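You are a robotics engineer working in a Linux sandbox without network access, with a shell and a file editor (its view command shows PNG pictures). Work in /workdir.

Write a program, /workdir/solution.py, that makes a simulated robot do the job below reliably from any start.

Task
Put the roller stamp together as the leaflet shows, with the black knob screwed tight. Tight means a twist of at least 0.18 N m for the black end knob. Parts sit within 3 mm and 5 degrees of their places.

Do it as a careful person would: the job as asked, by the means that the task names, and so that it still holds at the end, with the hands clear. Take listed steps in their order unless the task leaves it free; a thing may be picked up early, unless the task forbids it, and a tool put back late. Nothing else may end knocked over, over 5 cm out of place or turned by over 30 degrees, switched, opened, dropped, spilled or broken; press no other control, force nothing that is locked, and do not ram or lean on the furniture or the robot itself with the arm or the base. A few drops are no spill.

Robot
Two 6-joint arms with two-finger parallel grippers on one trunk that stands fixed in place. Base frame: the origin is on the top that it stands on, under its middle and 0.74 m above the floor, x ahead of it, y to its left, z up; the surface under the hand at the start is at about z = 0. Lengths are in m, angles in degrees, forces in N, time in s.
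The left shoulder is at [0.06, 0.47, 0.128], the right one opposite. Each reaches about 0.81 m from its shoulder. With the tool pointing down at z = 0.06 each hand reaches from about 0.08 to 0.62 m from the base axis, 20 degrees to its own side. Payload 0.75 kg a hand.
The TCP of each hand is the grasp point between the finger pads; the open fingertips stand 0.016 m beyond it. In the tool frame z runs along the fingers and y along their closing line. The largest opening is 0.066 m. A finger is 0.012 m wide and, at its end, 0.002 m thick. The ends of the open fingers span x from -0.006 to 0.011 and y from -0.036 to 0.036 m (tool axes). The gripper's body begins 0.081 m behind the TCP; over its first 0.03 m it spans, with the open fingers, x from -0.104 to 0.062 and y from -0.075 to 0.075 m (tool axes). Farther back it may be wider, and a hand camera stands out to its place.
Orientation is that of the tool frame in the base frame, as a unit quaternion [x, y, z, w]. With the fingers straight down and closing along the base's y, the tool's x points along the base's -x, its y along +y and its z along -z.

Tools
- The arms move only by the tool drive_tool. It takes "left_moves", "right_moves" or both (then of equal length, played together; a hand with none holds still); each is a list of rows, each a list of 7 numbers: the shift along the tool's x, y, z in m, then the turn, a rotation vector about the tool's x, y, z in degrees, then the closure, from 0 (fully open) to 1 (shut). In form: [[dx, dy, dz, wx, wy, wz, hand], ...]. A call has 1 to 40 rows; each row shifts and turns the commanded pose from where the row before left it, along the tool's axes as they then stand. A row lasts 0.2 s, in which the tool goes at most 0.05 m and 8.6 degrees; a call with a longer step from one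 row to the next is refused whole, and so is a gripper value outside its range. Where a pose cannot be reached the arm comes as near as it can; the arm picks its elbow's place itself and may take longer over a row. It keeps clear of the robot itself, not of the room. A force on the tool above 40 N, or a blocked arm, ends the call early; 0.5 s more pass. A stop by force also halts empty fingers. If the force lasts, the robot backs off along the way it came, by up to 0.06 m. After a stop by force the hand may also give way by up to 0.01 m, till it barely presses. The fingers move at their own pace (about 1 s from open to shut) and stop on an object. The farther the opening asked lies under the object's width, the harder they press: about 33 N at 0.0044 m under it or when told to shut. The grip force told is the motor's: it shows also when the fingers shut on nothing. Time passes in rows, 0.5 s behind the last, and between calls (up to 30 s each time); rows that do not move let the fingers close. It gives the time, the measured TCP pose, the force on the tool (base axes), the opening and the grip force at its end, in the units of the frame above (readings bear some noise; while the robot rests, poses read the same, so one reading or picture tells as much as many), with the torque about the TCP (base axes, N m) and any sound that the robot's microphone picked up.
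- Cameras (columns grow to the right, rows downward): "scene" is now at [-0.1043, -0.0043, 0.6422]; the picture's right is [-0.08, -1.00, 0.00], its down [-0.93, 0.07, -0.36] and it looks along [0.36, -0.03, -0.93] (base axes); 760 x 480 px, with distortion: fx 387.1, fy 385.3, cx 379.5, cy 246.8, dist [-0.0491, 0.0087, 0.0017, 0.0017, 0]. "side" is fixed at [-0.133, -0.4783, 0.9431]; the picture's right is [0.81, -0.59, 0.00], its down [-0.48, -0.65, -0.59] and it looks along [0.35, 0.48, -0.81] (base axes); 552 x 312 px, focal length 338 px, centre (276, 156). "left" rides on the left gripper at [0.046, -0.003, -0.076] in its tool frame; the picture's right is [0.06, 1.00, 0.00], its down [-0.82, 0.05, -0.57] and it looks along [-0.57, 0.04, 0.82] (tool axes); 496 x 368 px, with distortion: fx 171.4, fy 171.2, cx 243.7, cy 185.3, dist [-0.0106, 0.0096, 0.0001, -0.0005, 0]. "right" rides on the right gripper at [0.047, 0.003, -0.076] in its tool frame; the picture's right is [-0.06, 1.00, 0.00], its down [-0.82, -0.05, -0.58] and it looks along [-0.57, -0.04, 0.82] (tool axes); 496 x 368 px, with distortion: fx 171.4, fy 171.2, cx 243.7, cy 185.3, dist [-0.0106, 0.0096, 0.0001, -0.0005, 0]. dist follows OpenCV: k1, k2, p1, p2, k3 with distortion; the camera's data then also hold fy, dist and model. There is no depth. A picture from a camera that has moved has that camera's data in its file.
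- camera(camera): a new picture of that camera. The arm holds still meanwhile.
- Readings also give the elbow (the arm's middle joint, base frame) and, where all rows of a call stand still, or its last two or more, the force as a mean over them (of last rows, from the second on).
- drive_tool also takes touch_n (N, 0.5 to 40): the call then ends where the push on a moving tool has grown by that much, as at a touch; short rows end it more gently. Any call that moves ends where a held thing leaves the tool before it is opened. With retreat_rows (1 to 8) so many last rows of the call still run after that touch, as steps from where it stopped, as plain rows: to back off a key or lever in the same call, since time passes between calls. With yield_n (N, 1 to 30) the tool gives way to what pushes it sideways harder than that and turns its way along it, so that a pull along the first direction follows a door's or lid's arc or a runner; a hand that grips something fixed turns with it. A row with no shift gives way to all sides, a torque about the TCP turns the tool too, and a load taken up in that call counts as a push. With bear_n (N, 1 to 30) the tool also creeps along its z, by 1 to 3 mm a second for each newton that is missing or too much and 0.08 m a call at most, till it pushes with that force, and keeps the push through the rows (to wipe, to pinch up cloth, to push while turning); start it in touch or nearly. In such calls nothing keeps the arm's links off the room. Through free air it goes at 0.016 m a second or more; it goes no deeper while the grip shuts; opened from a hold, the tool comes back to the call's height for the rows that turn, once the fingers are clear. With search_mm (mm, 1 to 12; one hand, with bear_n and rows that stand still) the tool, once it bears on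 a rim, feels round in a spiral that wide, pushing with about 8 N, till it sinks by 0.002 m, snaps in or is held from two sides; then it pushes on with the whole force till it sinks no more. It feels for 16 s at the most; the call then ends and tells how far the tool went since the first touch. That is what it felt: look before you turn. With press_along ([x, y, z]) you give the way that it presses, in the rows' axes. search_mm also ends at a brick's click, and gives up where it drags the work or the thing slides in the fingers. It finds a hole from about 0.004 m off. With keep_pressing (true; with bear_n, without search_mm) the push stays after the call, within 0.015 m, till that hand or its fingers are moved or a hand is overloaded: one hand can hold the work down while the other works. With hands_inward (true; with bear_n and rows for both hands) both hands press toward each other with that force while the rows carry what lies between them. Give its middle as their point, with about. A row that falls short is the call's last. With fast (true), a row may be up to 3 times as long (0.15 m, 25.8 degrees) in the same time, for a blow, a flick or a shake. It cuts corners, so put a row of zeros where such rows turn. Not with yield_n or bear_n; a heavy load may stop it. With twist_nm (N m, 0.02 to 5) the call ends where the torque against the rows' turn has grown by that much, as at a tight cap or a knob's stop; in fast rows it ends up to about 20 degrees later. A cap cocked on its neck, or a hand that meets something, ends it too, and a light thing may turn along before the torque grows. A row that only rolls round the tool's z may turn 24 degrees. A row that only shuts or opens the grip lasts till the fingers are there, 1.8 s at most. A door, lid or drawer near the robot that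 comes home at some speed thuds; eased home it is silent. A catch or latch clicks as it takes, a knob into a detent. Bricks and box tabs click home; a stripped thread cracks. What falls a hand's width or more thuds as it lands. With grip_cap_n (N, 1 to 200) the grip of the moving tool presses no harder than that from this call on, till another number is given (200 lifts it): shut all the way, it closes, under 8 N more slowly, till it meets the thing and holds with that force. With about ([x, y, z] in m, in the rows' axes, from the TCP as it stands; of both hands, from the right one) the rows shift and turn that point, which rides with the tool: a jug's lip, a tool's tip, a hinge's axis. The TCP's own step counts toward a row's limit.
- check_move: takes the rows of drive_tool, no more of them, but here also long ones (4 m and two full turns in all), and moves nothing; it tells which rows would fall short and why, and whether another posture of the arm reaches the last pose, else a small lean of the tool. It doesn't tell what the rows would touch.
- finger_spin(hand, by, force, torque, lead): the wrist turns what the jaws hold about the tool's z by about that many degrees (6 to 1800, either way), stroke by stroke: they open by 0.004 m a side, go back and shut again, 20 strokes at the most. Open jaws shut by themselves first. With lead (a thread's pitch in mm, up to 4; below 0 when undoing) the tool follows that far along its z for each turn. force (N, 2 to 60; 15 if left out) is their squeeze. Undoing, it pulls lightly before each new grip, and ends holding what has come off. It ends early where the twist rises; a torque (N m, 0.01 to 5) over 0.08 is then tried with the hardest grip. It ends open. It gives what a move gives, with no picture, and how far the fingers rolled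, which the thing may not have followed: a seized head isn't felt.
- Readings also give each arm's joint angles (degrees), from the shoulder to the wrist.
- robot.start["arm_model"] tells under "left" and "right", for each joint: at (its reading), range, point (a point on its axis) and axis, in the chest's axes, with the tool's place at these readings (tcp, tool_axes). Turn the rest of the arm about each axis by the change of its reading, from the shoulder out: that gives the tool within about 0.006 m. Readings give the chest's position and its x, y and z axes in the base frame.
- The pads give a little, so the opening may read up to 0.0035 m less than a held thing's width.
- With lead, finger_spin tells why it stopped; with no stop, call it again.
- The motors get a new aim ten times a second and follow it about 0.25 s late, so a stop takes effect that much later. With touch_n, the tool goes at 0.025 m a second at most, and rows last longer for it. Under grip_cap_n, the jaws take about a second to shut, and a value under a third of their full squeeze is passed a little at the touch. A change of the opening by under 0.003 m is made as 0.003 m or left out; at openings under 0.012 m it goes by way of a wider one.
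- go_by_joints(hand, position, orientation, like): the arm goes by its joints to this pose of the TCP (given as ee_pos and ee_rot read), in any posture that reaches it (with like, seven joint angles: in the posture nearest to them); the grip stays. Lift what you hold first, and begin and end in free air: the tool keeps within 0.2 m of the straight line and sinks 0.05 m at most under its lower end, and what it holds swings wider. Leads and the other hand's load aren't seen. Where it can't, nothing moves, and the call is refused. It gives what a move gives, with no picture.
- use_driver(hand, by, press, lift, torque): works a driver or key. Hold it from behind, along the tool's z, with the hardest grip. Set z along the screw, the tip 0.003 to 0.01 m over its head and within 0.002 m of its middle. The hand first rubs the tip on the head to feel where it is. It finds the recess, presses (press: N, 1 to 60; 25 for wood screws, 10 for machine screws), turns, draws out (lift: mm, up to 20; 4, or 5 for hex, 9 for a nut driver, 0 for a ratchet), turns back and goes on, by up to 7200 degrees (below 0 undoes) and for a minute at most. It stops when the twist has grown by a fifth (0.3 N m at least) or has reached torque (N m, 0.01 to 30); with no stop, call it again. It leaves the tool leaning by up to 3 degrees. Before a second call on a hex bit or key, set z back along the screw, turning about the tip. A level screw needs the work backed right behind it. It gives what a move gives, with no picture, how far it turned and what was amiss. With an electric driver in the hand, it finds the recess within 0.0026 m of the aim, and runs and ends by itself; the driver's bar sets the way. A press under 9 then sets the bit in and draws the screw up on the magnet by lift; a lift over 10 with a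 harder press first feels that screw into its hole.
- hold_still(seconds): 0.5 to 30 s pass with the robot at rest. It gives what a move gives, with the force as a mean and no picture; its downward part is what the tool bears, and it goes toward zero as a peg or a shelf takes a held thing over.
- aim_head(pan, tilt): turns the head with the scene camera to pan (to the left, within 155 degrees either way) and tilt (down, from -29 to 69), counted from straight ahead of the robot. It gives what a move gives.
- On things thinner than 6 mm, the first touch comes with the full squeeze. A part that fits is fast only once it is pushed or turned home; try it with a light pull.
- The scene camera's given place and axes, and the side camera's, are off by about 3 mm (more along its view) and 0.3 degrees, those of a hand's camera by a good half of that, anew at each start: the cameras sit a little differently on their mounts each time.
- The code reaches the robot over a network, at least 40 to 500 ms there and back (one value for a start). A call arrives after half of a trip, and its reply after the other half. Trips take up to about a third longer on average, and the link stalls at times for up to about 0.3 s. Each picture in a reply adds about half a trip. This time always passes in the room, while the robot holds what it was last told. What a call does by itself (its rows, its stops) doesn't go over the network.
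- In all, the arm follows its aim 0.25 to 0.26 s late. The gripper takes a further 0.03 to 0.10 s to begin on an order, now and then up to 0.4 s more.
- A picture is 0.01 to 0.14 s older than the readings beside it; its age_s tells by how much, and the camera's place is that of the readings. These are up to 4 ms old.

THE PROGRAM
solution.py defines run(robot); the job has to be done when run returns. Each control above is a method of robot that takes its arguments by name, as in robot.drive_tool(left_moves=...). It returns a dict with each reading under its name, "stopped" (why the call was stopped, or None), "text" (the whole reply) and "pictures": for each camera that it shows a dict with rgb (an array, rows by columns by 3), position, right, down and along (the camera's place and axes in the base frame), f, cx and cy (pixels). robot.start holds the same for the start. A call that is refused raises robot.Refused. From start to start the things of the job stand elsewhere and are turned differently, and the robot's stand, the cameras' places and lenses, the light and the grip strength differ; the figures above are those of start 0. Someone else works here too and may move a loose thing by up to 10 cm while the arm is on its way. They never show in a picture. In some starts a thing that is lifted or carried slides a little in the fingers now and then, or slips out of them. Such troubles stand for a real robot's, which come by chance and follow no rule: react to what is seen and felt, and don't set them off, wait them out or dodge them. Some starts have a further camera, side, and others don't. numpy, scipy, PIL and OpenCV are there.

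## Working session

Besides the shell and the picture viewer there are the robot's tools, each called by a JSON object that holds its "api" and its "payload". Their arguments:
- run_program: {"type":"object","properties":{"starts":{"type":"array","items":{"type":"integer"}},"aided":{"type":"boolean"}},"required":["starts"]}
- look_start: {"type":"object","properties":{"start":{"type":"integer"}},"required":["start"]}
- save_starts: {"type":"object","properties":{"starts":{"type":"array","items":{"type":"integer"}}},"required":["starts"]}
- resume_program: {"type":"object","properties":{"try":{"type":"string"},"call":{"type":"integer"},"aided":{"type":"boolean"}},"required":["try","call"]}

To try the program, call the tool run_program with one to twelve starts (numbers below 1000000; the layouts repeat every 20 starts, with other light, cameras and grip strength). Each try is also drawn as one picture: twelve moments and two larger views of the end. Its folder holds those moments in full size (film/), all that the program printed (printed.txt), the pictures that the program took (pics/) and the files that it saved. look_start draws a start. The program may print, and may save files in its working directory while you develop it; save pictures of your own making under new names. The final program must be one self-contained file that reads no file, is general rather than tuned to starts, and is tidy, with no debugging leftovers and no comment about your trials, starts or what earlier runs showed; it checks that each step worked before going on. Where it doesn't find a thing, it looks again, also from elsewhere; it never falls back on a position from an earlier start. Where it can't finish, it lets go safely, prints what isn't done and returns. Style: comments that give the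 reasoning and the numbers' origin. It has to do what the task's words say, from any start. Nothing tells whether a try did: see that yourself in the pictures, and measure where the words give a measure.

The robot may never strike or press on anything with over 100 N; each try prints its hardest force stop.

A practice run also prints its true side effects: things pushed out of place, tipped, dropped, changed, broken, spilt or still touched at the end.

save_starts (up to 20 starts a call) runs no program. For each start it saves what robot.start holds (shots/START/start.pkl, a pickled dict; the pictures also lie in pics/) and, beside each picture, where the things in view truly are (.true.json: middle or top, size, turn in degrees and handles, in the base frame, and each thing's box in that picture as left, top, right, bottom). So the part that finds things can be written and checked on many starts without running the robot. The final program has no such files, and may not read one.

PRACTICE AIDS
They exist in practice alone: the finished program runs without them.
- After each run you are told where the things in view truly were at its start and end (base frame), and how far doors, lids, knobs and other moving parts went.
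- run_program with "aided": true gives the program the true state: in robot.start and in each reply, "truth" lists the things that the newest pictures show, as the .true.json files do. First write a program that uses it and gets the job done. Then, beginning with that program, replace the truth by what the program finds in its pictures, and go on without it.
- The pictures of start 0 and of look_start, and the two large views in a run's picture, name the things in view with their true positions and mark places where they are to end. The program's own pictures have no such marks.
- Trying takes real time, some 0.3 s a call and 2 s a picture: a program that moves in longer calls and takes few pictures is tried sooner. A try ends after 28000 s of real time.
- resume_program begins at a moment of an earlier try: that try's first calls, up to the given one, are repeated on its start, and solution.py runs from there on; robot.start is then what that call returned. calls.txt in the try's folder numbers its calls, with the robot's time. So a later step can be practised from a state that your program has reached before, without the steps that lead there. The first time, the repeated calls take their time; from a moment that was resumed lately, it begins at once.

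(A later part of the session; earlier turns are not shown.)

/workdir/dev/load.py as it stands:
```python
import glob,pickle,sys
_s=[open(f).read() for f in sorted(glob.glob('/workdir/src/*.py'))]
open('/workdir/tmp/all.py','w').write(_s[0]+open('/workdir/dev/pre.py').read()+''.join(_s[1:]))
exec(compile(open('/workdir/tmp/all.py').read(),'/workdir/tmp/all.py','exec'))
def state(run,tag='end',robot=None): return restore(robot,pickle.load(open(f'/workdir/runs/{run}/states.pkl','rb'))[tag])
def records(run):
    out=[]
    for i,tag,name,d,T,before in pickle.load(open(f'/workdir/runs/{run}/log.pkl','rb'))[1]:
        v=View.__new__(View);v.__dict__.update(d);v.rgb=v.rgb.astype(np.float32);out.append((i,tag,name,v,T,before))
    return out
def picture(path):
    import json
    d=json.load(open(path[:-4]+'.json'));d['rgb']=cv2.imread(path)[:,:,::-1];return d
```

```bash
cd /workdir && sed -n 451,900p src/e_job.py
```

```text
        costs += [cost + 10 * norm(place[:2, 3] - board[:2, 3]) * (1 if part.is_round else 2) for place, cost in options]
        self.set_down(arm, places[self.choose(arm, tools, costs)])

    # ------------------------------------------------------------ the workplace

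    def body_is_handy(self):
        if self.workplace is None:
            return False
        astray = gap(self.workplace, self.body.pose)
        return norm(astray[:2]) < 20 * MM and abs(astray[5]) < 10 * DEG

    def bring_body(self, away_from=None):
        """Stands the body in the clear between the boards, with its block to the left; or just well away from a part.

        Both hands have to reach the axle from above, which they do only near the middle, and the left one
        the block from behind. With the body's heading above -90 degrees, its wrist would be straight for that.
        """
        slack = 0.0 if away_from is None else 0.06
        places = [upright((x, y, 0), -100 * DEG) for x in np.arange(0.19 - slack / 3, 0.211 + slack, 0.02)
                  for y in np.arange(-0.06 - slack, 0.021 + slack, 0.01)]
        points = spread_out(places, np.vstack([BLOCK.corners, STACK.corners])[::4])
        arm = self.arm_for(self.body)
        costs = crowding(clearances(points, [each for each in self.obstacles(arm, [self.body]) if each[0] is not TABLE]), 12 * MM)
        costs += [10 * norm(place[:2, 3] - [0.205, -0.025]) for place in places]
        if away_from is not None:
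            costs += 5 * crowding(clearances(points, [(away_from.solids[0], away_from.pose)]), 25 * MM)
        if np.isinf(costs.min()):
            return self.clear_way(self.body)
        place = places[np.argmin(costs)]
        self.pick(arm, self.body, [self.locate_body(arm)], place)
        self.set_down(arm, place)
        self.workplace = place if away_from is None else None
        self.locate_body(arm)

    # ------------------------------------------------------------ putting parts on

    def measure_body(self, view, spread, swing):
        """Refits the body, expected within that spread and swing of yaw, standing flat. Tells whether it showed."""
        view = copy.deepcopy(view)
        for part in self.fitted:
            for solid in part.solids:
                view.paint(view.covered, apply(self.body.pose @ part.seat, solid.corners), 1)
        flat = upright(self.body.pose[:3, 3] * [1, 1, 0], heading(self.body.pose[:3, 0]))
        # A wide search can catch on a parallel edge, so it starts from several places.
        wide = spread > 3 * MM
        fit = max((Fit([view], self.body, flat, [spread, spread, MM, 0.2 * DEG, 0.2 * DEG, swing],
                       (12, 8, 5, 3, 2, 1.5) if wide else (5, 3, 2, 1.5), flat @ shift(way * spread))
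                   for way in ([0 * X, X, -X, Y, -Y] if wide else [0 * X])), key=lambda fit: fit.score)
        show("body", view, self.body, fit, self.body.pose, mmdeg(fit.spread))  # dev
        if fit.score > SURE:
            self.body.pose = fit.pose
        return fit.score > SURE

    def shows_body(self, view):
        """Measures the body, which may be a centimetre from where it was thought to be."""
        return self.measure_body(view, 8 * MM, 4 * DEG) and self.measure_body(view, 3 * MM, 2 * DEG)

    def locate_body(self, arm):
        """Measures the body in a picture from across it, where the fingers hide least. Returns that."""
        for attempt in range(3):
            if attempt:
                any(self.update(view) for view in self.overviews())
            sides = heading(self.body.pose[:3, 1]) + np.add.outer([0, 180], [0, 15, -15, 30, -30]).ravel() * DEG
            view = self.look_at(arm, apply(self.body.pose, [-0.055, 0, BLOCK.top]), 0.15, sides=sides)
            if self.shows_body(view):
                return view
        raise Trouble("the body isn't to be found")

    def over_seat(self, arm, side, bottom, aside=(0, 0)):
        """The tool's pose that holds its load level over the seat, with the underside at that height."""
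        part, tool = arm.load, pointing_down(side)
        tool = turn_onto(tool @ arm.grip[:3, 2], Z) @ tool
        if not part.is_round:
            tool = turn(Z * -wrapped(2 * heading(tool @ arm.grip[:3, 0])) / 2) @ tool
        middle = np.r_[part.seat[:2, 3] + aside, bottom + part.half_height]
        return self.body.pose @ pose(tool, middle - tool @ arm.grip[:3, 3])

    def underside(self, arm, x=0.0):
        """The height of the load's underside over that point of the body's centre line."""
        held = inv(self.body.pose) @ arm.pose @ arm.grip
        return ((held[:3, 3] - X * x) @ held[:3, 2] - arm.load.half_height) / held[2, 2]

    def choose_side(self, arm):
        """The camera's heading for putting the load on: the fingers have to come down on either side of the block."""
        part = arm.load
        sides = np.add.outer([0, 180], [0, 12, -12, 24, -24] if part.is_round else [0]).ravel() * DEG
        # Fingertips that stand out under the part land first; it drops the last millimetres then.
        tools = [self.over_seat(arm, side, part.seat[2, 3] - part.half_height + 4 * MM) for side in sides]
        costs = crowding(clearances(spread_out(tools, hand_points(part.width + 8 * MM)), self.obstacles(arm)), 4 * MM)
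        return sides[self.choose(arm, tools, costs + 0.5 * np.abs(np.sin(sides)) + 0.2 * np.cos(sides))]

    def take_aim(self, arm, side):
        """Measures the body with the hand already turned as for putting on, so that its errors are much the same.

        The camera sees the whole block when its middle is 33 mm ahead of the fingers and 40 mm beside the load.
        If the arm doesn't reach that far, less will do: a finger then hides the block's one end.
        """
        for attempt in range(3):
            if attempt:
                any(self.update(view) for view in self.overviews())
            tool = self.over_seat(arm, side, STUD.top + 10 * MM)
            ahead, beside, _ = (tool[:3, :3] * [[1], [1], [0]]).T
            middle = apply(self.body.pose, BLOCK.middle) * [1, 1, 0] + Z * tool[2, 3]
            leads = np.repeat([33, 18, 3, -12, -27], 2) * MM
            tools = [pose(tool[:3, :3], middle - lead * ahead + (-1) ** i * 40 * MM * beside) for i, lead in enumerate(leads)]
            costs = crowding(clearances(spread_out(tools, self.bulk(arm)), self.obstacles(arm)), 20 * MM) - leads / (15 * MM)
            try:
                self.travel(arm, tools[self.choose(arm, tools, costs)], 4 * MM)
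            except Blocked:
                return self.locate_body(arm)
            view = self.look(arm)
            if self.shows_body(view):
                return view
        raise Trouble("the body isn't to be found")

    def feel_stud(self, arm, side):
        """The height of the stud's end as this arm reads it, felt by setting the knob on it well off centre.

        The thread lets the knob in by 4 mm only, and the arm's height can be off by half of that.
        """
        above, below = (self.over_seat(arm, side, STUD.top + way * 5 * MM, (0, 3.5 * MM)) for way in (1, -1))
        arm.go(above, MM, 5 * MM)
        arm.move(below, 2 * MM, free=False)
        felt = self.underside(arm)
        say("   felt", self.rel(arm), arm.reply[arm.side + "_ft_force"])  # dev
        arm.move(above, 3 * MM, free=False)
        return np.clip(felt, STUD.top - 2.5 * MM, STUD.top + 2.5 * MM)

    def slip_over(self, arm, side, gate, x):
        """Gets the load's hole over the end of a shaft at that height. Tells whether it went on.

        Each move lands about as far off as the hole has play, so the hand pecks, in a widening spiral. 7 mm past
        a blocked end press with some 10 N, which neither drags the body nor turns the part much in the fingers.
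        """
        for attempt in range(8):
            aside = 0.45 * MM * np.sqrt(attempt) * np.array([np.cos(2.4 * attempt + 2.3), np.sin(2.4 * attempt + 2.3)])
            arm.go(self.over_seat(arm, side, gate + 3.5 * MM, aside), 1.5 * MM, 5 * MM)
            view = self.look(arm)
            # Only the rings leave enough of the block in sight to check on it from here.
            if arm.load not in (self.plate, self.knob) and not self.measure_body(view, 0.7 * MM, 0.3 * DEG):
                return False
            arm.go(self.over_seat(arm, side, gate + 3 * MM, aside), 0.6 * MM, 5 * MM)
            say("   peck", attempt, "gate %.1f" % (gate / MM), "aside", aside / MM, "from", self.rel(arm), end=" ")  # dev
            arm.move(self.over_seat(arm, side, gate - 7 * MM, aside), 2 * MM, free=False)
            say("to", self.rel(arm), arm.reply[arm.side + "_ft_force"])  # dev
            if self.underside(arm, x) < gate - 2.5 * MM:
                # It may have given way in the fingers instead.
                self.look(arm)
                say("   seen", self.rel(arm), self.underside(arm, x) / MM)  # dev
                if self.underside(arm, x) < gate - 2.5 * MM:
                    return True
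            arm.move(self.over_seat(arm, side, gate + 3 * MM), 3 * MM, free=False)
        return False

    def rel(self, arm):  # dev
        held = inv(self.body.pose) @ arm.pose @ arm.grip  # dev
        return np.r_[(held[:3, 3] - arm.load.seat[:3, 3] * [1, 1, 0]) / MM - Z * arm.load.half_height / MM, held[:2, 2] / DEG].round(1)  # dev

    def lower(self, arm):
        """Takes the load over the shafts' ends, the highest first. Returns the camera's heading."""
        part = arm.load
        for _ in range(3):
            if slant_of(arm.grip) > 25 * DEG:
                break
            side = self.choose_side(arm)
            self.take_aim(arm, side)
            self.travel(arm, self.over_seat(arm, side, STUD.top + 10 * MM), 3 * MM)
            gates = [(self.feel_stud(arm, side), 0.0)] if part is self.knob else part.gates
            if all(self.slip_over(arm, side, gate, x) for gate, x in gates):
                return side
            arm.move(shift(Z * (STUD.top + 12 * MM - self.underside(arm))) @ arm.pose, 5 * MM, free=False)
        raise Trouble(f"the {part.name} doesn't go on")

    def put_on(self, arm):
        """Takes a ring or the plate down to its seat. The knob stays where its thread takes hold."""
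        part = arm.load
        side = self.lower(arm)
        floor = part.seat[2, 3] - part.half_height
        # In stages, so that a jam meets no more than some 20 N.
        while part is not self.knob and self.underside(arm) > floor + 2 * MM:
            before = self.underside(arm)
            arm.move(self.over_seat(arm, side, max(before - 13 * MM, floor - 0.5 * MM)), 4 * MM, free=False)
            say("   down", self.rel(arm), arm.reply[arm.side + "_ft_force"])  # dev
            if self.underside(arm) > before - MM:
                if before > floor + 6 * MM:
                    raise Trouble(f"the {part.name} jams")
                break
        self.let_go(arm, STUD.top - floor + 10 * MM)

    def measure_seated(self, part, view):
        """Measures a part on or up to a centimetre over its seat. Tells whether it showed there."""
        seat = self.body.pose @ part.seat
        fit = max((Fit([view], part, seat, [2 * MM, 2 * MM, 4 * MM, 3 * DEG, 3 * DEG, 3 * DEG], (8, 5, 3, 2, 1.5), shift(Z * lift) @ seat)
                   for lift in (0, 6 * MM)), key=lambda fit: fit.score)
        show("seated", view, part, fit, seat)  # dev
        if fit.score > 0.8 * SURE:
            part.pose = fit.pose
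        return fit.score > 0.8 * SURE

    def check_on(self, arm, part):
        """Makes sure that the hand's camera shows the part as fitted, from where it is or else from across the body."""
        self.fitted.append(part)        # so that the body is measured by what the part leaves in sight
        try:
            view = arm.look()
            if not (self.measure_body(view, 2 * MM, DEG) and self.measure_seated(part, view) and self.is_on(part)):
                if not (self.measure_seated(part, self.locate_body(arm)) and self.is_on(part)):
                    raise Trouble(f"the {part.name} isn't in its place")
        finally:
            self.fitted.pop()

    # ------------------------------------------------------------ screwing the knob down

    def steady_body(self, arm):
        """Grips the block's rear end, leaning back out of the other hand's way. The stamp would turn with the knob."""
        grip = pose(pointing_down(0, 45 * DEG), [-95 * MM, 0, 42 * MM]) @ shift([-PAD, 0, -TIP])
        arm.set_fingers(self.body.width + 20 * MM)
        self.travel(arm, self.body.pose @ grip @ shift(Z * -40 * MM), 3 * MM)
        if not self.shows_body(arm.look()):
            raise Trouble("the body is no longer where it was")
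        for back in (15 * MM, 0.0):
            arm.go(self.body.pose @ grip @ shift(Z * -back), MM, 8 * MM)
            self.measure_body(arm.look(), 2 * MM, DEG)
        arm.go(self.body.pose @ grip, MM, 8 * MM)
        arm.set_fingers(0)
        if not self.holds(arm, self.body):
            raise Trouble("the fingers missed the block")

    def choose_stroke(self, arm):
        """The camera's heading at the start of a stroke, such that the hand has room and the wrist range for all of it."""
        tools = [self.over_knob(side) for side in CIRCLE]
        sweep = np.vstack([hand_points(arm.width) @ turn(Z * angle).T for angle in np.linspace(0, STROKE, 7)])
        costs = crowding(clearances(spread_out(tools, sweep), self.obstacles(arm, [self.body])), 20 * MM)
        for i, joints in enumerate(map(arm.solve, tools)):
            if joints is None or joints[5] + STROKE > arm.limits[1, 5] - 8 * DEG:
                costs[i] = np.inf
        return CIRCLE[self.choose(arm, tools, costs, 0.02)]

    def over_knob(self, side, ahead=0.0):
        """The tool's pose with the knob that far along its x, and the fingertips 2 mm past the knob's rim."""
        return pose(pointing_down(side), self.knob.pose[:3, 3] + Z * (TIP - 4.2 * MM)) @ shift(X * -ahead)

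    def measure_knob(self, arm):
        """Refits the knob on the stud. The strokes make the stamp creep, now and then by several millimetres."""
        view = arm.look()
        fit = max((Fit([view], self.knob, self.knob.pose, [spread, spread, MM, DEG, DEG, DEG], reaches)
                   for spread, reaches in ((1.5 * MM, (5, 3, 2, 1.5)), (6 * MM, (16, 12, 8, 5, 3, 2, 1.5)))),
                  key=lambda fit: fit.score)
        show("knob", view, self.knob, fit, self.knob.pose)  # dev
        if fit.score < 0.8 * SURE:
            raise Trouble("the knob isn't on the stud")
        self.knob.pose = upright(fit.pose[:3, 3])

    def grip_knob(self, arm):
        arm.set_fingers(0)
        if not self.holds(arm, self.knob):
            raise Trouble("the fingers missed the knob")

    def stroke(self, arm, side):
        """Turns the knob by one stroke of the wrist. Tells whether it ran onto its seat."""
        self.measure_knob(arm)
        if not arm.is_at(self.over_knob(side), 1.3 * MM):
            arm.go(self.over_knob(side), 1.2 * MM)
        self.grip_knob(arm)
        start, held = arm.joints[5], apply(inv(arm.pose), self.knob.pose[:3, 3]) * [1, 0, 1]
        stopped = arm.roll(STROKE, twist_nm=0.15)
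        say("   stroke", round((arm.joints[5] - start) / DEG), stopped, arm.reply[arm.side + "_torque"], arm.reply[arm.side + "_ft_force"], arm.pose[:3, 3] / MM)  # dev
        self.knob.pose[:2, 3] = apply(arm.pose, held)[:2]
        self.knob.pose[2, 3] -= PITCH * (arm.joints[5] - start) / (2 * np.pi)
        arm.set_fingers(self.knob.width + 10 * MM)
        arm.roll(start - arm.joints[5])
        return bool(stopped)

    def draw_tight(self, arm, side):
        """Turns the knob on in small steps, and returns the twist that it took last.

        The wrist's own friction, some 0.1 N m, is read first with open fingers and taken off. Single readings
        scatter by 0.025 N m, so three in a row are averaged. The aim is 1.45 times the twist asked for, and
        comes down to 1.2 times if the pads slip over the knob's ribs before that.
        """
        def twist():
            arm.roll(2 * DEG)
            return -np.dot(arm.reply[arm.side + "_torque"], arm.pose[:3, 2])

        arm.go(self.over_knob(side, PAD), MM)
        friction = np.mean([twist() for _ in range(7)][1:])
        self.grip_knob(arm)
        twists = [0.0, 0.0]
        for aim in np.interp(np.arange(25), [12, 24], [1.45, 1.2]) * TIGHT:
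            twists.append(twist() - friction)
            if min(np.mean(twists[-3:]), twists[-1]) > aim:
                break
        say("   tight: friction %.2f" % friction, np.round(twists, 2), arm.reply[self.other(arm).side + "_torque"], arm.width)  # dev
        arm.set_fingers(self.knob.width + 10 * MM)
        return min(np.mean(twists[-3:]), twists[-1])

    def tighten(self):
        arm, holder = self.right, self.left
        self.steady_body(holder)
        self.knob.pose = upright(np.r_[self.body.pose[:2, 3], self.knob.pose[2, 3]])
        arm.set_fingers(self.knob.width + 10 * MM)
        side = self.choose_stroke(arm)
        # The body was last measured by the other arm, which may see it several millimetres elsewhere.
        self.travel(arm, shift(Z * 20 * MM) @ self.over_knob(side), 3 * MM)
        self.measure_knob(arm)
        arm.go(shift(Z * 12 * MM) @ self.over_knob(side), MM, 5 * MM)
        # From where it takes hold, the knob has 6 mm of thread to go: 18 strokes.
        twist = 0.0
        for _ in range(28):
            if self.stroke(arm, side):
                twist = self.draw_tight(arm, side)
                if twist > 1.2 * TIGHT:
                    break
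                arm.go(self.over_knob(side), 1.2 * MM)
        self.let_go(arm)
        self.let_go(holder, 40 * MM)
        self.park(holder)
        if twist < 1.2 * TIGHT:
            raise Trouble("the knob doesn't get tight")
        # A thread that binds would feel tight, too, but leave a gap under the knob.
        views = [self.locate_body(arm)]
        for _ in range(2):
            if all(self.measure_seated(part, views[-1]) for part in (self.plate, self.knob)):
                if gap(self.plate.pose, self.knob.pose)[2] < gap(self.plate.seat, self.knob.seat)[2] + 3.5 * MM:
                    self.twist = twist
                    return
            views.append(self.look_at(arm, self.knob.pose[:3, 3], 0.12, views))
        raise Trouble("the knob isn't seen to bear on the side plate")

    # ------------------------------------------------------------ the order of things

    def arm_for(self, part):
        """The arm on the part's side, with the other one parked. Wheels are laid out on the board without ribs."""
        if part.pose is None:
            arm = self.arms[self.ribs[0] ^ part.name.endswith("wheel")]
        else:
            arm = self.left if apply(part.pose, part.waist)[1] > 0 else self.right
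        self.park(self.other(arm))
        return arm

    def clear_way(self, thing):
        """Moves what most likely covers or crowds this thing: its nearest neighbour, or if it isn't seen the largest part."""
        others = [each for each in self.loose if each is not thing and each.pose is not None]
        if thing.pose is None:
            side = self.arm_for(thing).base[1]
            others = sorted((each for each in others if each.pose[1, 3] * side > 0), key=lambda each: -each.corners.max())
        else:
            points = apply(thing.pose, thing.corners)
            others = sorted(others + [self.body] * (thing is not self.body),
                            key=lambda each: clearances(points, [(solid, each.pose) for solid in each.solids]).min())
        other = next((each for each in others if each not in self.laid_aside), None)
        if other is None:
            self.laid_aside = []
            raise Trouble(f"nothing seems to be in the way of the {thing.name}")
        self.laid_aside.append(other)
        if other is self.body:
            # The body has to come back, so the part is taken out of its corner meanwhile.
            self.bring_body(away_from=thing)
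            other = thing
        arm = self.arm_for(other)
        self.pick(arm, other, self.locate(arm, other))
        self.lay_down(arm)

    def step(self):
        """Does the next thing that is due."""
        if not self.body_is_handy():
            return self.bring_body()
        if not self.loose:
            return self.tighten()
        part = self.loose[0]
        arm = self.arm_for(part)
        try:
            views = self.locate(arm, part)
        except Blocked as trouble:
            print(f"Looking for something in the way: {trouble}.")
            return self.clear_way(part)
        # A part that slipped over the axle may have found its seat by itself.
        if not self.is_on(part):
            self.pick(arm, part, views)
            mark(self, "put %s %d" % (part.name, len(STATES)))  # dev
            # What could only be had aslant is laid flat, to be picked up afresh.
            if slant_of(arm.grip) > 17 * DEG:
                return self.lay_down(arm)
            self.put_on(arm)
            self.check_on(arm, part)
        self.fitted.append(self.loose.pop(0))
        self.laid_aside, self.setbacks = [], 0

    def free_hand(self, arm):
        """Leaves the hand empty and open, without dropping what it still holds."""
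        arm.drive([np.zeros(6)] * 2)
        if arm.load is self.body and arm.width > 3 * MM:
            held = arm.pose @ arm.grip
            self.set_down(arm, upright(held[:3, 3] * [1, 1, 0], heading(held[:3, 0])))
        elif arm.load is not None and arm.width > 3 * MM:
            self.lay_down(arm)
        elif arm.closure == 1 or arm.pose[2, 3] < TRAVEL_HEIGHT - 15 * MM:
            self.let_go(arm)

    def recover(self):
        for arm in self.arms:
            self.free_hand(arm)
        if not self.loose:
            self.loose.append(self.fitted.pop())        # the knob has to be found on the stud anew
        if not any(self.update(view) for view in self.overviews()):
            raise Trouble("the body isn't to be seen upright")

    def assemble(self):
        """Works until the knob is tight. After a mishap it frees the hands, looks round and goes on from there."""
        mishaps, upset = 0, False
        for _ in range(50):
            try:
                if upset:
                    self.recover()
                    upset = False
                mark(self, "step %d" % len(STATES))  # dev
                self.step()
            except (Trouble, self.robot.Refused) as trouble:
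                print(f"Mishap: {trouble}.")
                mishaps, self.setbacks, upset = mishaps + 1, self.setbacks + 1, True
            if self.twist or mishaps > 12:
                return

    def finish(self):
        """Leaves both hands empty and away from the work, and says how far the job has got."""
        for action in (self.free_hand, self.park):
            for arm in self.arms:
                try:
                    action(arm)
                except (Trouble, self.robot.Refused) as trouble:
                    print(f"While clearing the {arm.side} hand: {trouble}.")
        if self.loose:
            print("Not done: still to go on, in this order: " + ", ".join(part.name for part in self.loose) + ".")
        elif not self.twist:
            print("Not done: the knob is on, but not known to be tight.")
        else:
            print(f"Done: the stamp is together, and the knob took {self.twist:.2f} N m.")


def run(robot):
    job = Job(robot)
    DEBUG["job"] = job  # dev
    try:
        job.survey()
        for arm in job.arms:
            job.calibrate(arm)
        job.assemble()
    except (Trouble, robot.Refused) as trouble:
        print(f"Can't begin: {trouble}.")
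    job.finish()
```

```bash
cd /workdir && ls -t tmp/*.py | head -5 && cat $(ls -t tmp/*.py | head -1) | head -50; echo ------; cat tmp/c8.py; echo ------; cat dev/pre.py; echo -----; cat dev/build.py; echo -----; cat dev/go.py
```

```text
tmp/all.py
tmp/c13.py
tmp/c12.py
tmp/c11.py
tmp/c10.py
import contextlib
import copy

import cv2
import numpy as np
from scipy import ndimage
from scipy.optimize import least_squares
from scipy.spatial.transform import Rotation

MM = 0.001
DEG = np.pi / 180
X, Y, Z = np.eye(3)
inv = np.linalg.inv
norm = np.linalg.norm


# ---------------------------------------------------------------- geometry

def unit(v):
    return v / np.maximum(norm(v, axis=-1, keepdims=True), 1e-12)


def pose(rotation=np.eye(3), place=(0, 0, 0)):
    matrix = np.eye(4)
    matrix[:3, :3], matrix[:3, 3] = rotation, place
    return matrix


def shift(vector):
    return pose(place=vector)


def turn(vector):
    """Rotation matrix of a rotation vector."""
    return cv2.Rodrigues(np.asarray(vector, float))[0]


def turn_vector(rotation):
    return Rotation.from_matrix(rotation).as_rotvec()


def turn_onto(a, b):
    """The smallest rotation that takes direction a to direction b."""
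    return turn(unit(np.cross(a, b)) * angle_between(a, b))


def angle_between(a, b):
    return np.arctan2(norm(np.cross(a, b)), np.dot(a, b))


------
exec(open('/workdir/dev/load.py').read())
say=lambda *a,**k:None
import itertools,collections
rng=np.random.default_rng(int(sys.argv[1]))
runs=['031_start18','031_start15','031_start2','031_start7','031_start16','029_start19','029_start11','029_start14','028_start5','028_start6','024_start0','024_start4','024_start17']
S={r:pickle.load(open(f'/workdir/runs/{r}/states.pkl','rb'))['step 0'] for r in runs}
class Done(Exception): pass
def fake_go(arm):
    def go(goal,within=0,stride=0):
        q=arm.solve(goal)
        if q is None: raise Trouble('cannot reach')
        arm.joints=q
    return go
for trial in range(int(sys.argv[2])):
    r=runs[rng.integers(len(runs))];job=restore(None,copy.deepcopy(S[r]))
    for a in job.arms:
        a.limits[0,[2,4]]=15*DEG,6*DEG;a.go=fake_go(a);a.offset=np.r_[rng.normal(0,0.6,3),rng.normal(0,2.5,3)]*DEG
    a_=rng.uniform(0,6.28);r_=0.02*np.sqrt(rng.uniform())
    job.body.pose=upright((rng.choice([0.19,0.21])+r_*np.cos(a_),rng.uniform(-0.06,0.02)+r_*np.sin(a_),0),rng.uniform(-110,-90)*DEG)
    if clearances(apply(job.body.pose,np.vstack([BLOCK.corners,STACK.corners])),job.supports(job.left)[1:]).min()<5*MM: continue
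    parts=list(job.loose)
    for p in parts: p.pose=None
    job.shows_body=lambda v:True;job.look=lambda a:None
    for k in (0,1,4,5,6):
      for arm in job.arms:
        part=parts[k];job.fitted=parts[:k];job.loose=parts[k:]
        for a in job.arms: a.joints=a.solve(pose(pointing_down(np.pi), a.base + [0.3, 0, 0.22]));a.load=None;a.width=OPEN
        slant=rng.choice([0,0,3,-3,7.5,-7.5])*DEG
        arm.load=part;arm.width=part.width;arm.grip=shift([PAD,0,TIP-part.reaches[0]])@inv(pose(pointing_down(0,slant),part.waist))
        stage='side';side=None
        try:
            side=job.choose_side(arm);stage='aim'
            job.take_aim(arm,side);stage='travel'
            job.travel(arm,job.over_seat(arm,side,STUD.top+10*MM));stage='down'
            arm.go(job.over_seat(arm,side,part.seat[2,3]-part.half_height))
        except Trouble as t:
            print(r,'body',(job.body.pose[:2,3]/MM).round(),round(heading(job.body.pose[:3,0])/DEG),arm.side,part.name,'slant',round(slant/DEG),stage,None if side is None else round(side/DEG),t)
    # tighten
    job.fitted=parts;job.loose=[];job.knob.pose=job.body.pose@job.knob.seat
    for a in job.arms: a.joints=a.solve(pose(pointing_down(np.pi), a.base + [0.3, 0, 0.22]));a.load=None;a.width=OPEN
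    try:
        stage='steady';h=job.left;h.width=56*MM
        grip = pose(pointing_down(0, 45 * DEG), [-95 * MM, 0, 42 * MM]) @ shift([-PAD, 0, -TIP])
        job.travel(h, job.body.pose @ grip @ shift(Z * -40 * MM), 3 * MM);h.go(job.body.pose@grip);h.width=36*MM
        if h.solve(job.body.pose@grip,margin=4*DEG) is None: raise Trouble('tight margin %s'%(h.joints/DEG))
        stage='stroke';arm=job.right;arm.width=36*MM
        side=job.choose_stroke(arm);stage='to knob'
        job.travel(arm, shift(Z * 20 * MM) @ job.over_knob(side), 3 * MM)
    except Trouble as t:
        print(r,'body',(job.body.pose[:2,3]/MM).round(),round(heading(job.body.pose[:3,0])/DEG),stage,t)
------
import pickle, time, os
LOG=[];DEBUG={'truth':{},'n':0,'ims':[],'rec':[]}
np.set_printoptions(precision=2, suppress=True, linewidth=200)
say=print
def mmdeg(v): return np.asarray(v)/np.r_[[MM]*3,[DEG]*3]
def note_truth(reply):
    DEBUG['n']+=1
    T={}
    for t in reply.get('truth',[]) or []: T.setdefault(t['name'],[]).append(t)
    DEBUG['truth'].update(T)
def note_sound(reply):
    for l in (reply.get('text') or '').splitlines():
        if any(w in l.lower() for w in('sound','heard','crack','thud','click','microphone')): print('   SOUND',reply.get('time'),l[:200])
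def overlay(view,shape,T,size=70,k=3,centre=None,text=None):
    P,a=shape.outline(apply(inv(T),view.eye)); px=view.pixels(apply(T,P))
    c=np.round((px.min(0)+px.max(0))/2 if centre is None else centre).astype(int)
    im=np.clip(view.rgb*200,0,255).astype(np.uint8)[:,:,::-1]
    M=np.array([[k,0,k*(size-c[0])],[0,k,k*(size-c[1])]],float)
    im=cv2.warpAffine(im,M,(int(2*size*k),int(2*size*k)),flags=cv2.INTER_CUBIC)
    for p,s in zip(px,view.shows(px)|shape.in_hand):
        cv2.circle(im,tuple(np.clip(np.round((p*k+M[:,2])*16),-1e6,1e6).astype(int).tolist()),12,(255,60,0) if s else (0,0,255),-1,cv2.LINE_AA,4)
    if text: cv2.putText(im,text,(3,14),0,0.42,(255,0,255),1)
    return im
def show(tag,view,shape,fit,before=None,extra=None):
    name=getattr(shape,'name','');i=len(DEBUG['ims']);T=fit.pose
    o=f'  [{i}] {tag} {name} score {fit.score:.2f} n {fit.count} at {T[:3,3]/MM} tilt {angle_between(T[:3,2],Z)/DEG:.1f}'
    key=[k for k in DEBUG['truth'] if name and k.endswith(name.split()[-1]) and (not name.endswith('wheel') or k.startswith(name[:4]))]
    if key:
        def c(t): return np.array(t['centre']) if name!='body' else np.r_[t['centre'][:2],0]+0.047*turn(Z*t['yaw']*DEG)@X
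        t=min(DEBUG['truth'][key[0]],key=lambda t:norm(T[:3,3]-c(t)))
        o+=f" | err {(T[:3,3]-c(t))/MM} true tilt {t.get('tilt',0)}"
        if name in('body','side plate'): o+=f" yaw err {wrapped(2*(heading(T[:3,0])-t['yaw']*DEG))/2/DEG:.1f}"
    if before is not None: o+=f' | moved {mmdeg(gap(before,T))}'
    if extra is not None: o+=f' | {np.round(extra,2)}'
    print(o)
    big=name=='body' or name=='side plate' or np.ptp(view.pixels(apply(T,shape.outline(apply(inv(T),view.eye))[0])),axis=0).max()>100
    DEBUG['ims'].append(overlay(view,shape,T,*((120,1.25) if big else (60,2.5)),text=f'{i} {tag} {name} {fit.score:.2f}'))
    if KEEP:
        d=dict(view.__dict__);d['rgb']=view.rgb.astype(np.float16);DEBUG['rec'].append((i,tag,name,d,T,before))
KEEP=False
def dump():
    ims=DEBUG['ims']
    for p in range(0,len(ims),24):
        part=ims[p:p+24];M=np.zeros((300*((len(part)+5)//6),1800,3),np.uint8)
        for k,im in enumerate(part): M[k//6*300:k//6*300+300,k%6*300:k%6*300+300]=im
        cv2.imwrite(f'fits{p//24}.jpg',M,[1,90])
    pickle.dump((LOG,DEBUG['rec']),open('log.pkl','wb'))
    if 'job' in DEBUG: mark(DEBUG['job'],'end')
    pickle.dump(STATES,open('states.pkl','wb'))
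STATES={};CALLS=[0]
class Counting:
    def __init__(s,r): s._r=r
    def __getattr__(s,k):
        v=getattr(s._r,k)
        if k in('start','Refused'): return v
        def f(**a):
            CALLS[0]+=1;return v(**a)
        return f
def things(job): return [job.body]+job.fitted+job.loose
def mark(job,tag):
    DEBUG['job']=job
    st=dict(calls=CALLS[0],arms=[{k:(v.name if k=='load' and v else v) for k,v in a.__dict__.items() if k not in('robot','reply')} for a in job.arms],
            poses={t.name:t.pose for t in things(job)},loose=[t.name for t in job.loose],fitted=[t.name for t in job.fitted],
            rest={k:getattr(job,k) for k in('boards','ribs','leaflet','twist','workplace')},held=[t.name for t in things(job) if t.was_held],aside=[t.name for t in job.laid_aside])
    STATES[tag]=copy.deepcopy(st);print('#### mark',tag,'call',CALLS[0],'time',max(a.reply['time'] for a in job.arms))
def restore(robot,st):
    init=Arm.__init__
    Arm.__init__=lambda s,r,side: s.__dict__.update(robot=r,reply={'time':0})
    job=Job(robot);Arm.__init__=init
    T={t.name:t for t in things(job)}
    for a,d in zip(job.arms,st['arms']):
        a.__dict__.update(d);a.load=T.get(a.load)
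    for n,p in st['poses'].items(): T[n].pose=p
    job.loose=[T[n] for n in st['loose']];job.fitted=[T[n] for n in st['fitted']]
    for n in st.get('held',[]): T[n].was_held=True
    job.laid_aside=[T[n] for n in st.get('aside',[])]
    job.__dict__.update(st['rest']);CALLS[0]=st['calls'];DEBUG['job']=job
    return job
-----
import sys,glob,re,pickle,base64
mode=sys.argv[1] if len(sys.argv)>1 else 'dev'
F=sorted(glob.glob('/workdir/src/*.py'))
s=[open(f).read() for f in F]
if mode=='final':
    t=''.join(l for l in ''.join(s).splitlines(True) if not l.rstrip().endswith('# dev'))
else:
    t=s[0]+open('/workdir/dev/pre.py').read()+''.join(s[1:])
    for m in sys.argv[2:]:
        if ':' in m:
            r,tag=m.split(':');st=pickle.load(open(f'/workdir/runs/{r}/states.pkl','rb'))[tag];print('resume',r,'call',st['calls'])
            t+=f'\nimport base64\nSTATE=pickle.loads(base64.b64decode({base64.b64encode(pickle.dumps(st))!r}))\n'
        else: t+='\n'+open(m).read()
    t+='''
_run=run
def run(robot):
    try: _run(Counting(robot))
    finally: dump()
'''
compile(t,'solution.py','exec')
open('/workdir/solution.py','w').write(t)
-----
KEEP=True
_whole=run
def run(robot):
    if 'STATE' not in globals(): return _whole(robot)
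    job=restore(robot,STATE)
    for arm in job.arms:
        if arm.load is not None:
            try:
                part=arm.load
                if slant_of(arm.grip)>17*DEG: job.lay_down(arm)
                else: job.put_on(arm);job.check_on(arm,part);job.fitted.append(job.loose.pop(0))
            except Trouble as t: print('Mishap',t);job.recover()
    job.assemble();job.finish()
```

```bash
cd /workdir && cat tmp/c13.py; echo ----; cat tmp/c12.py | head -40; cat dev/ed.py; cat dev/load.py
```

```text
exec(open('/workdir/dev/load.py').read())
import re
k=make_knob();shape=Shape(k.outline,k.material,in_hand=True)
for r in sorted(glob.glob('/workdir/runs/02[89]_*')+glob.glob('/workdir/runs/03[12]_*')):
    L=open(r+'/printed.txt').read().splitlines()
    idx=[int(re.search(r'\[(\d+)\]',L[i+2]).group(1)) for i,l in enumerate(L[:-2]) if 'closed: width 2' in l and 'flipped' in L[i+1]]
    if not idx: continue
    R=records(r.split('/')[-1]);o=r[-11:]
    for i in idx:
        _,tag,name,v,T,before=R[i]
        o+=' | slant %.0f'%(slant_of(T)/DEG)
        for spread in ([1.5*MM,0.5*MM,1.5*MM,2*DEG,2*DEG,2*DEG],[1*MM,0.5*MM,1*MM,1*DEG,0.5*DEG,1*DEG]):
            flip=shift(k.waist)@pose(turn(Y*np.pi))@shift(-k.waist)
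            a,b=Fit([v],shape,before,spread),Fit([v],shape,before@flip,spread)
            o+='  %.2f/%.2f'%(a.score,b.score)
    print(o)
----
exec(open('/workdir/dev/load.py').read())
job=state('032_start29','put side plate 12');arm=job.right
print(arm.pose[:3,3]/MM,arm.joints/DEG,job.body.pose[:3,3]/MM)
def travel(arm,goal,within=0):
    print('goal',goal[:3,3]/MM,arm.solve(goal)/DEG)
    points, obstacles = job.bulk(arm), job.obstacles(arm)
    ends = clearances(spread_out([arm.pose, goal], points), obstacles).min(0)
    wanted = np.minimum(12 * MM, np.minimum(ends / 2, ends - 2 * MM))
    for i,route in enumerate(job.routes(arm, goal)):
        r=job.room_along(arm, arm.joints, route, points, obstacles)
        if i%13 in(0,1):
            k=np.argmin(r-wanted)
            print(len(route),[arm.solve(w) is not None for w in route],r if np.isscalar(r) else (k,len(obstacles),r[k]/MM,wanted[k]/MM,ends[k]/MM,obstacles[k][0].half/MM))
    raise Trouble('x')
job.travel=travel
for f in (lambda:job.take_aim(arm,job.choose_side(arm)),lambda:job.lay_down(arm)):
    try: f()
    except Trouble as t: pass
def sub(p,a,b,n=1):
    p='/workdir/src/'+{'a':'a_geom.py','b':'b_view.py','c':'c_arm.py','d':'d_things.py','e':'e_job.py'}[p]
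    s=open(p).read();assert s.count(a)>=1,(p,a);assert n is None or s.count(a)==n,(s.count(a),a);open(p,'w').write(s.replace(a,b))
import glob,pickle,sys
_s=[open(f).read() for f in sorted(glob.glob('/workdir/src/*.py'))]
open('/workdir/tmp/all.py','w').write(_s[0]+open('/workdir/dev/pre.py').read()+''.join(_s[1:]))
exec(compile(open('/workdir/tmp/all.py').read(),'/workdir/tmp/all.py','exec'))
def state(run,tag='end',robot=None): return restore(robot,pickle.load(open(f'/workdir/runs/{run}/states.pkl','rb'))[tag])
def records(run):
    out=[]
    for i,tag,name,d,T,before in pickle.load(open(f'/workdir/runs/{run}/log.pkl','rb'))[1]:
        v=View.__new__(View);v.__dict__.update(d);v.rgb=v.rgb.astype(np.float32);out.append((i,tag,name,v,T,before))
    return out
def picture(path):
    import json
    d=json.load(open(path[:-4]+'.json'));d['rgb']=cv2.imread(path)[:,:,::-1];return d
```

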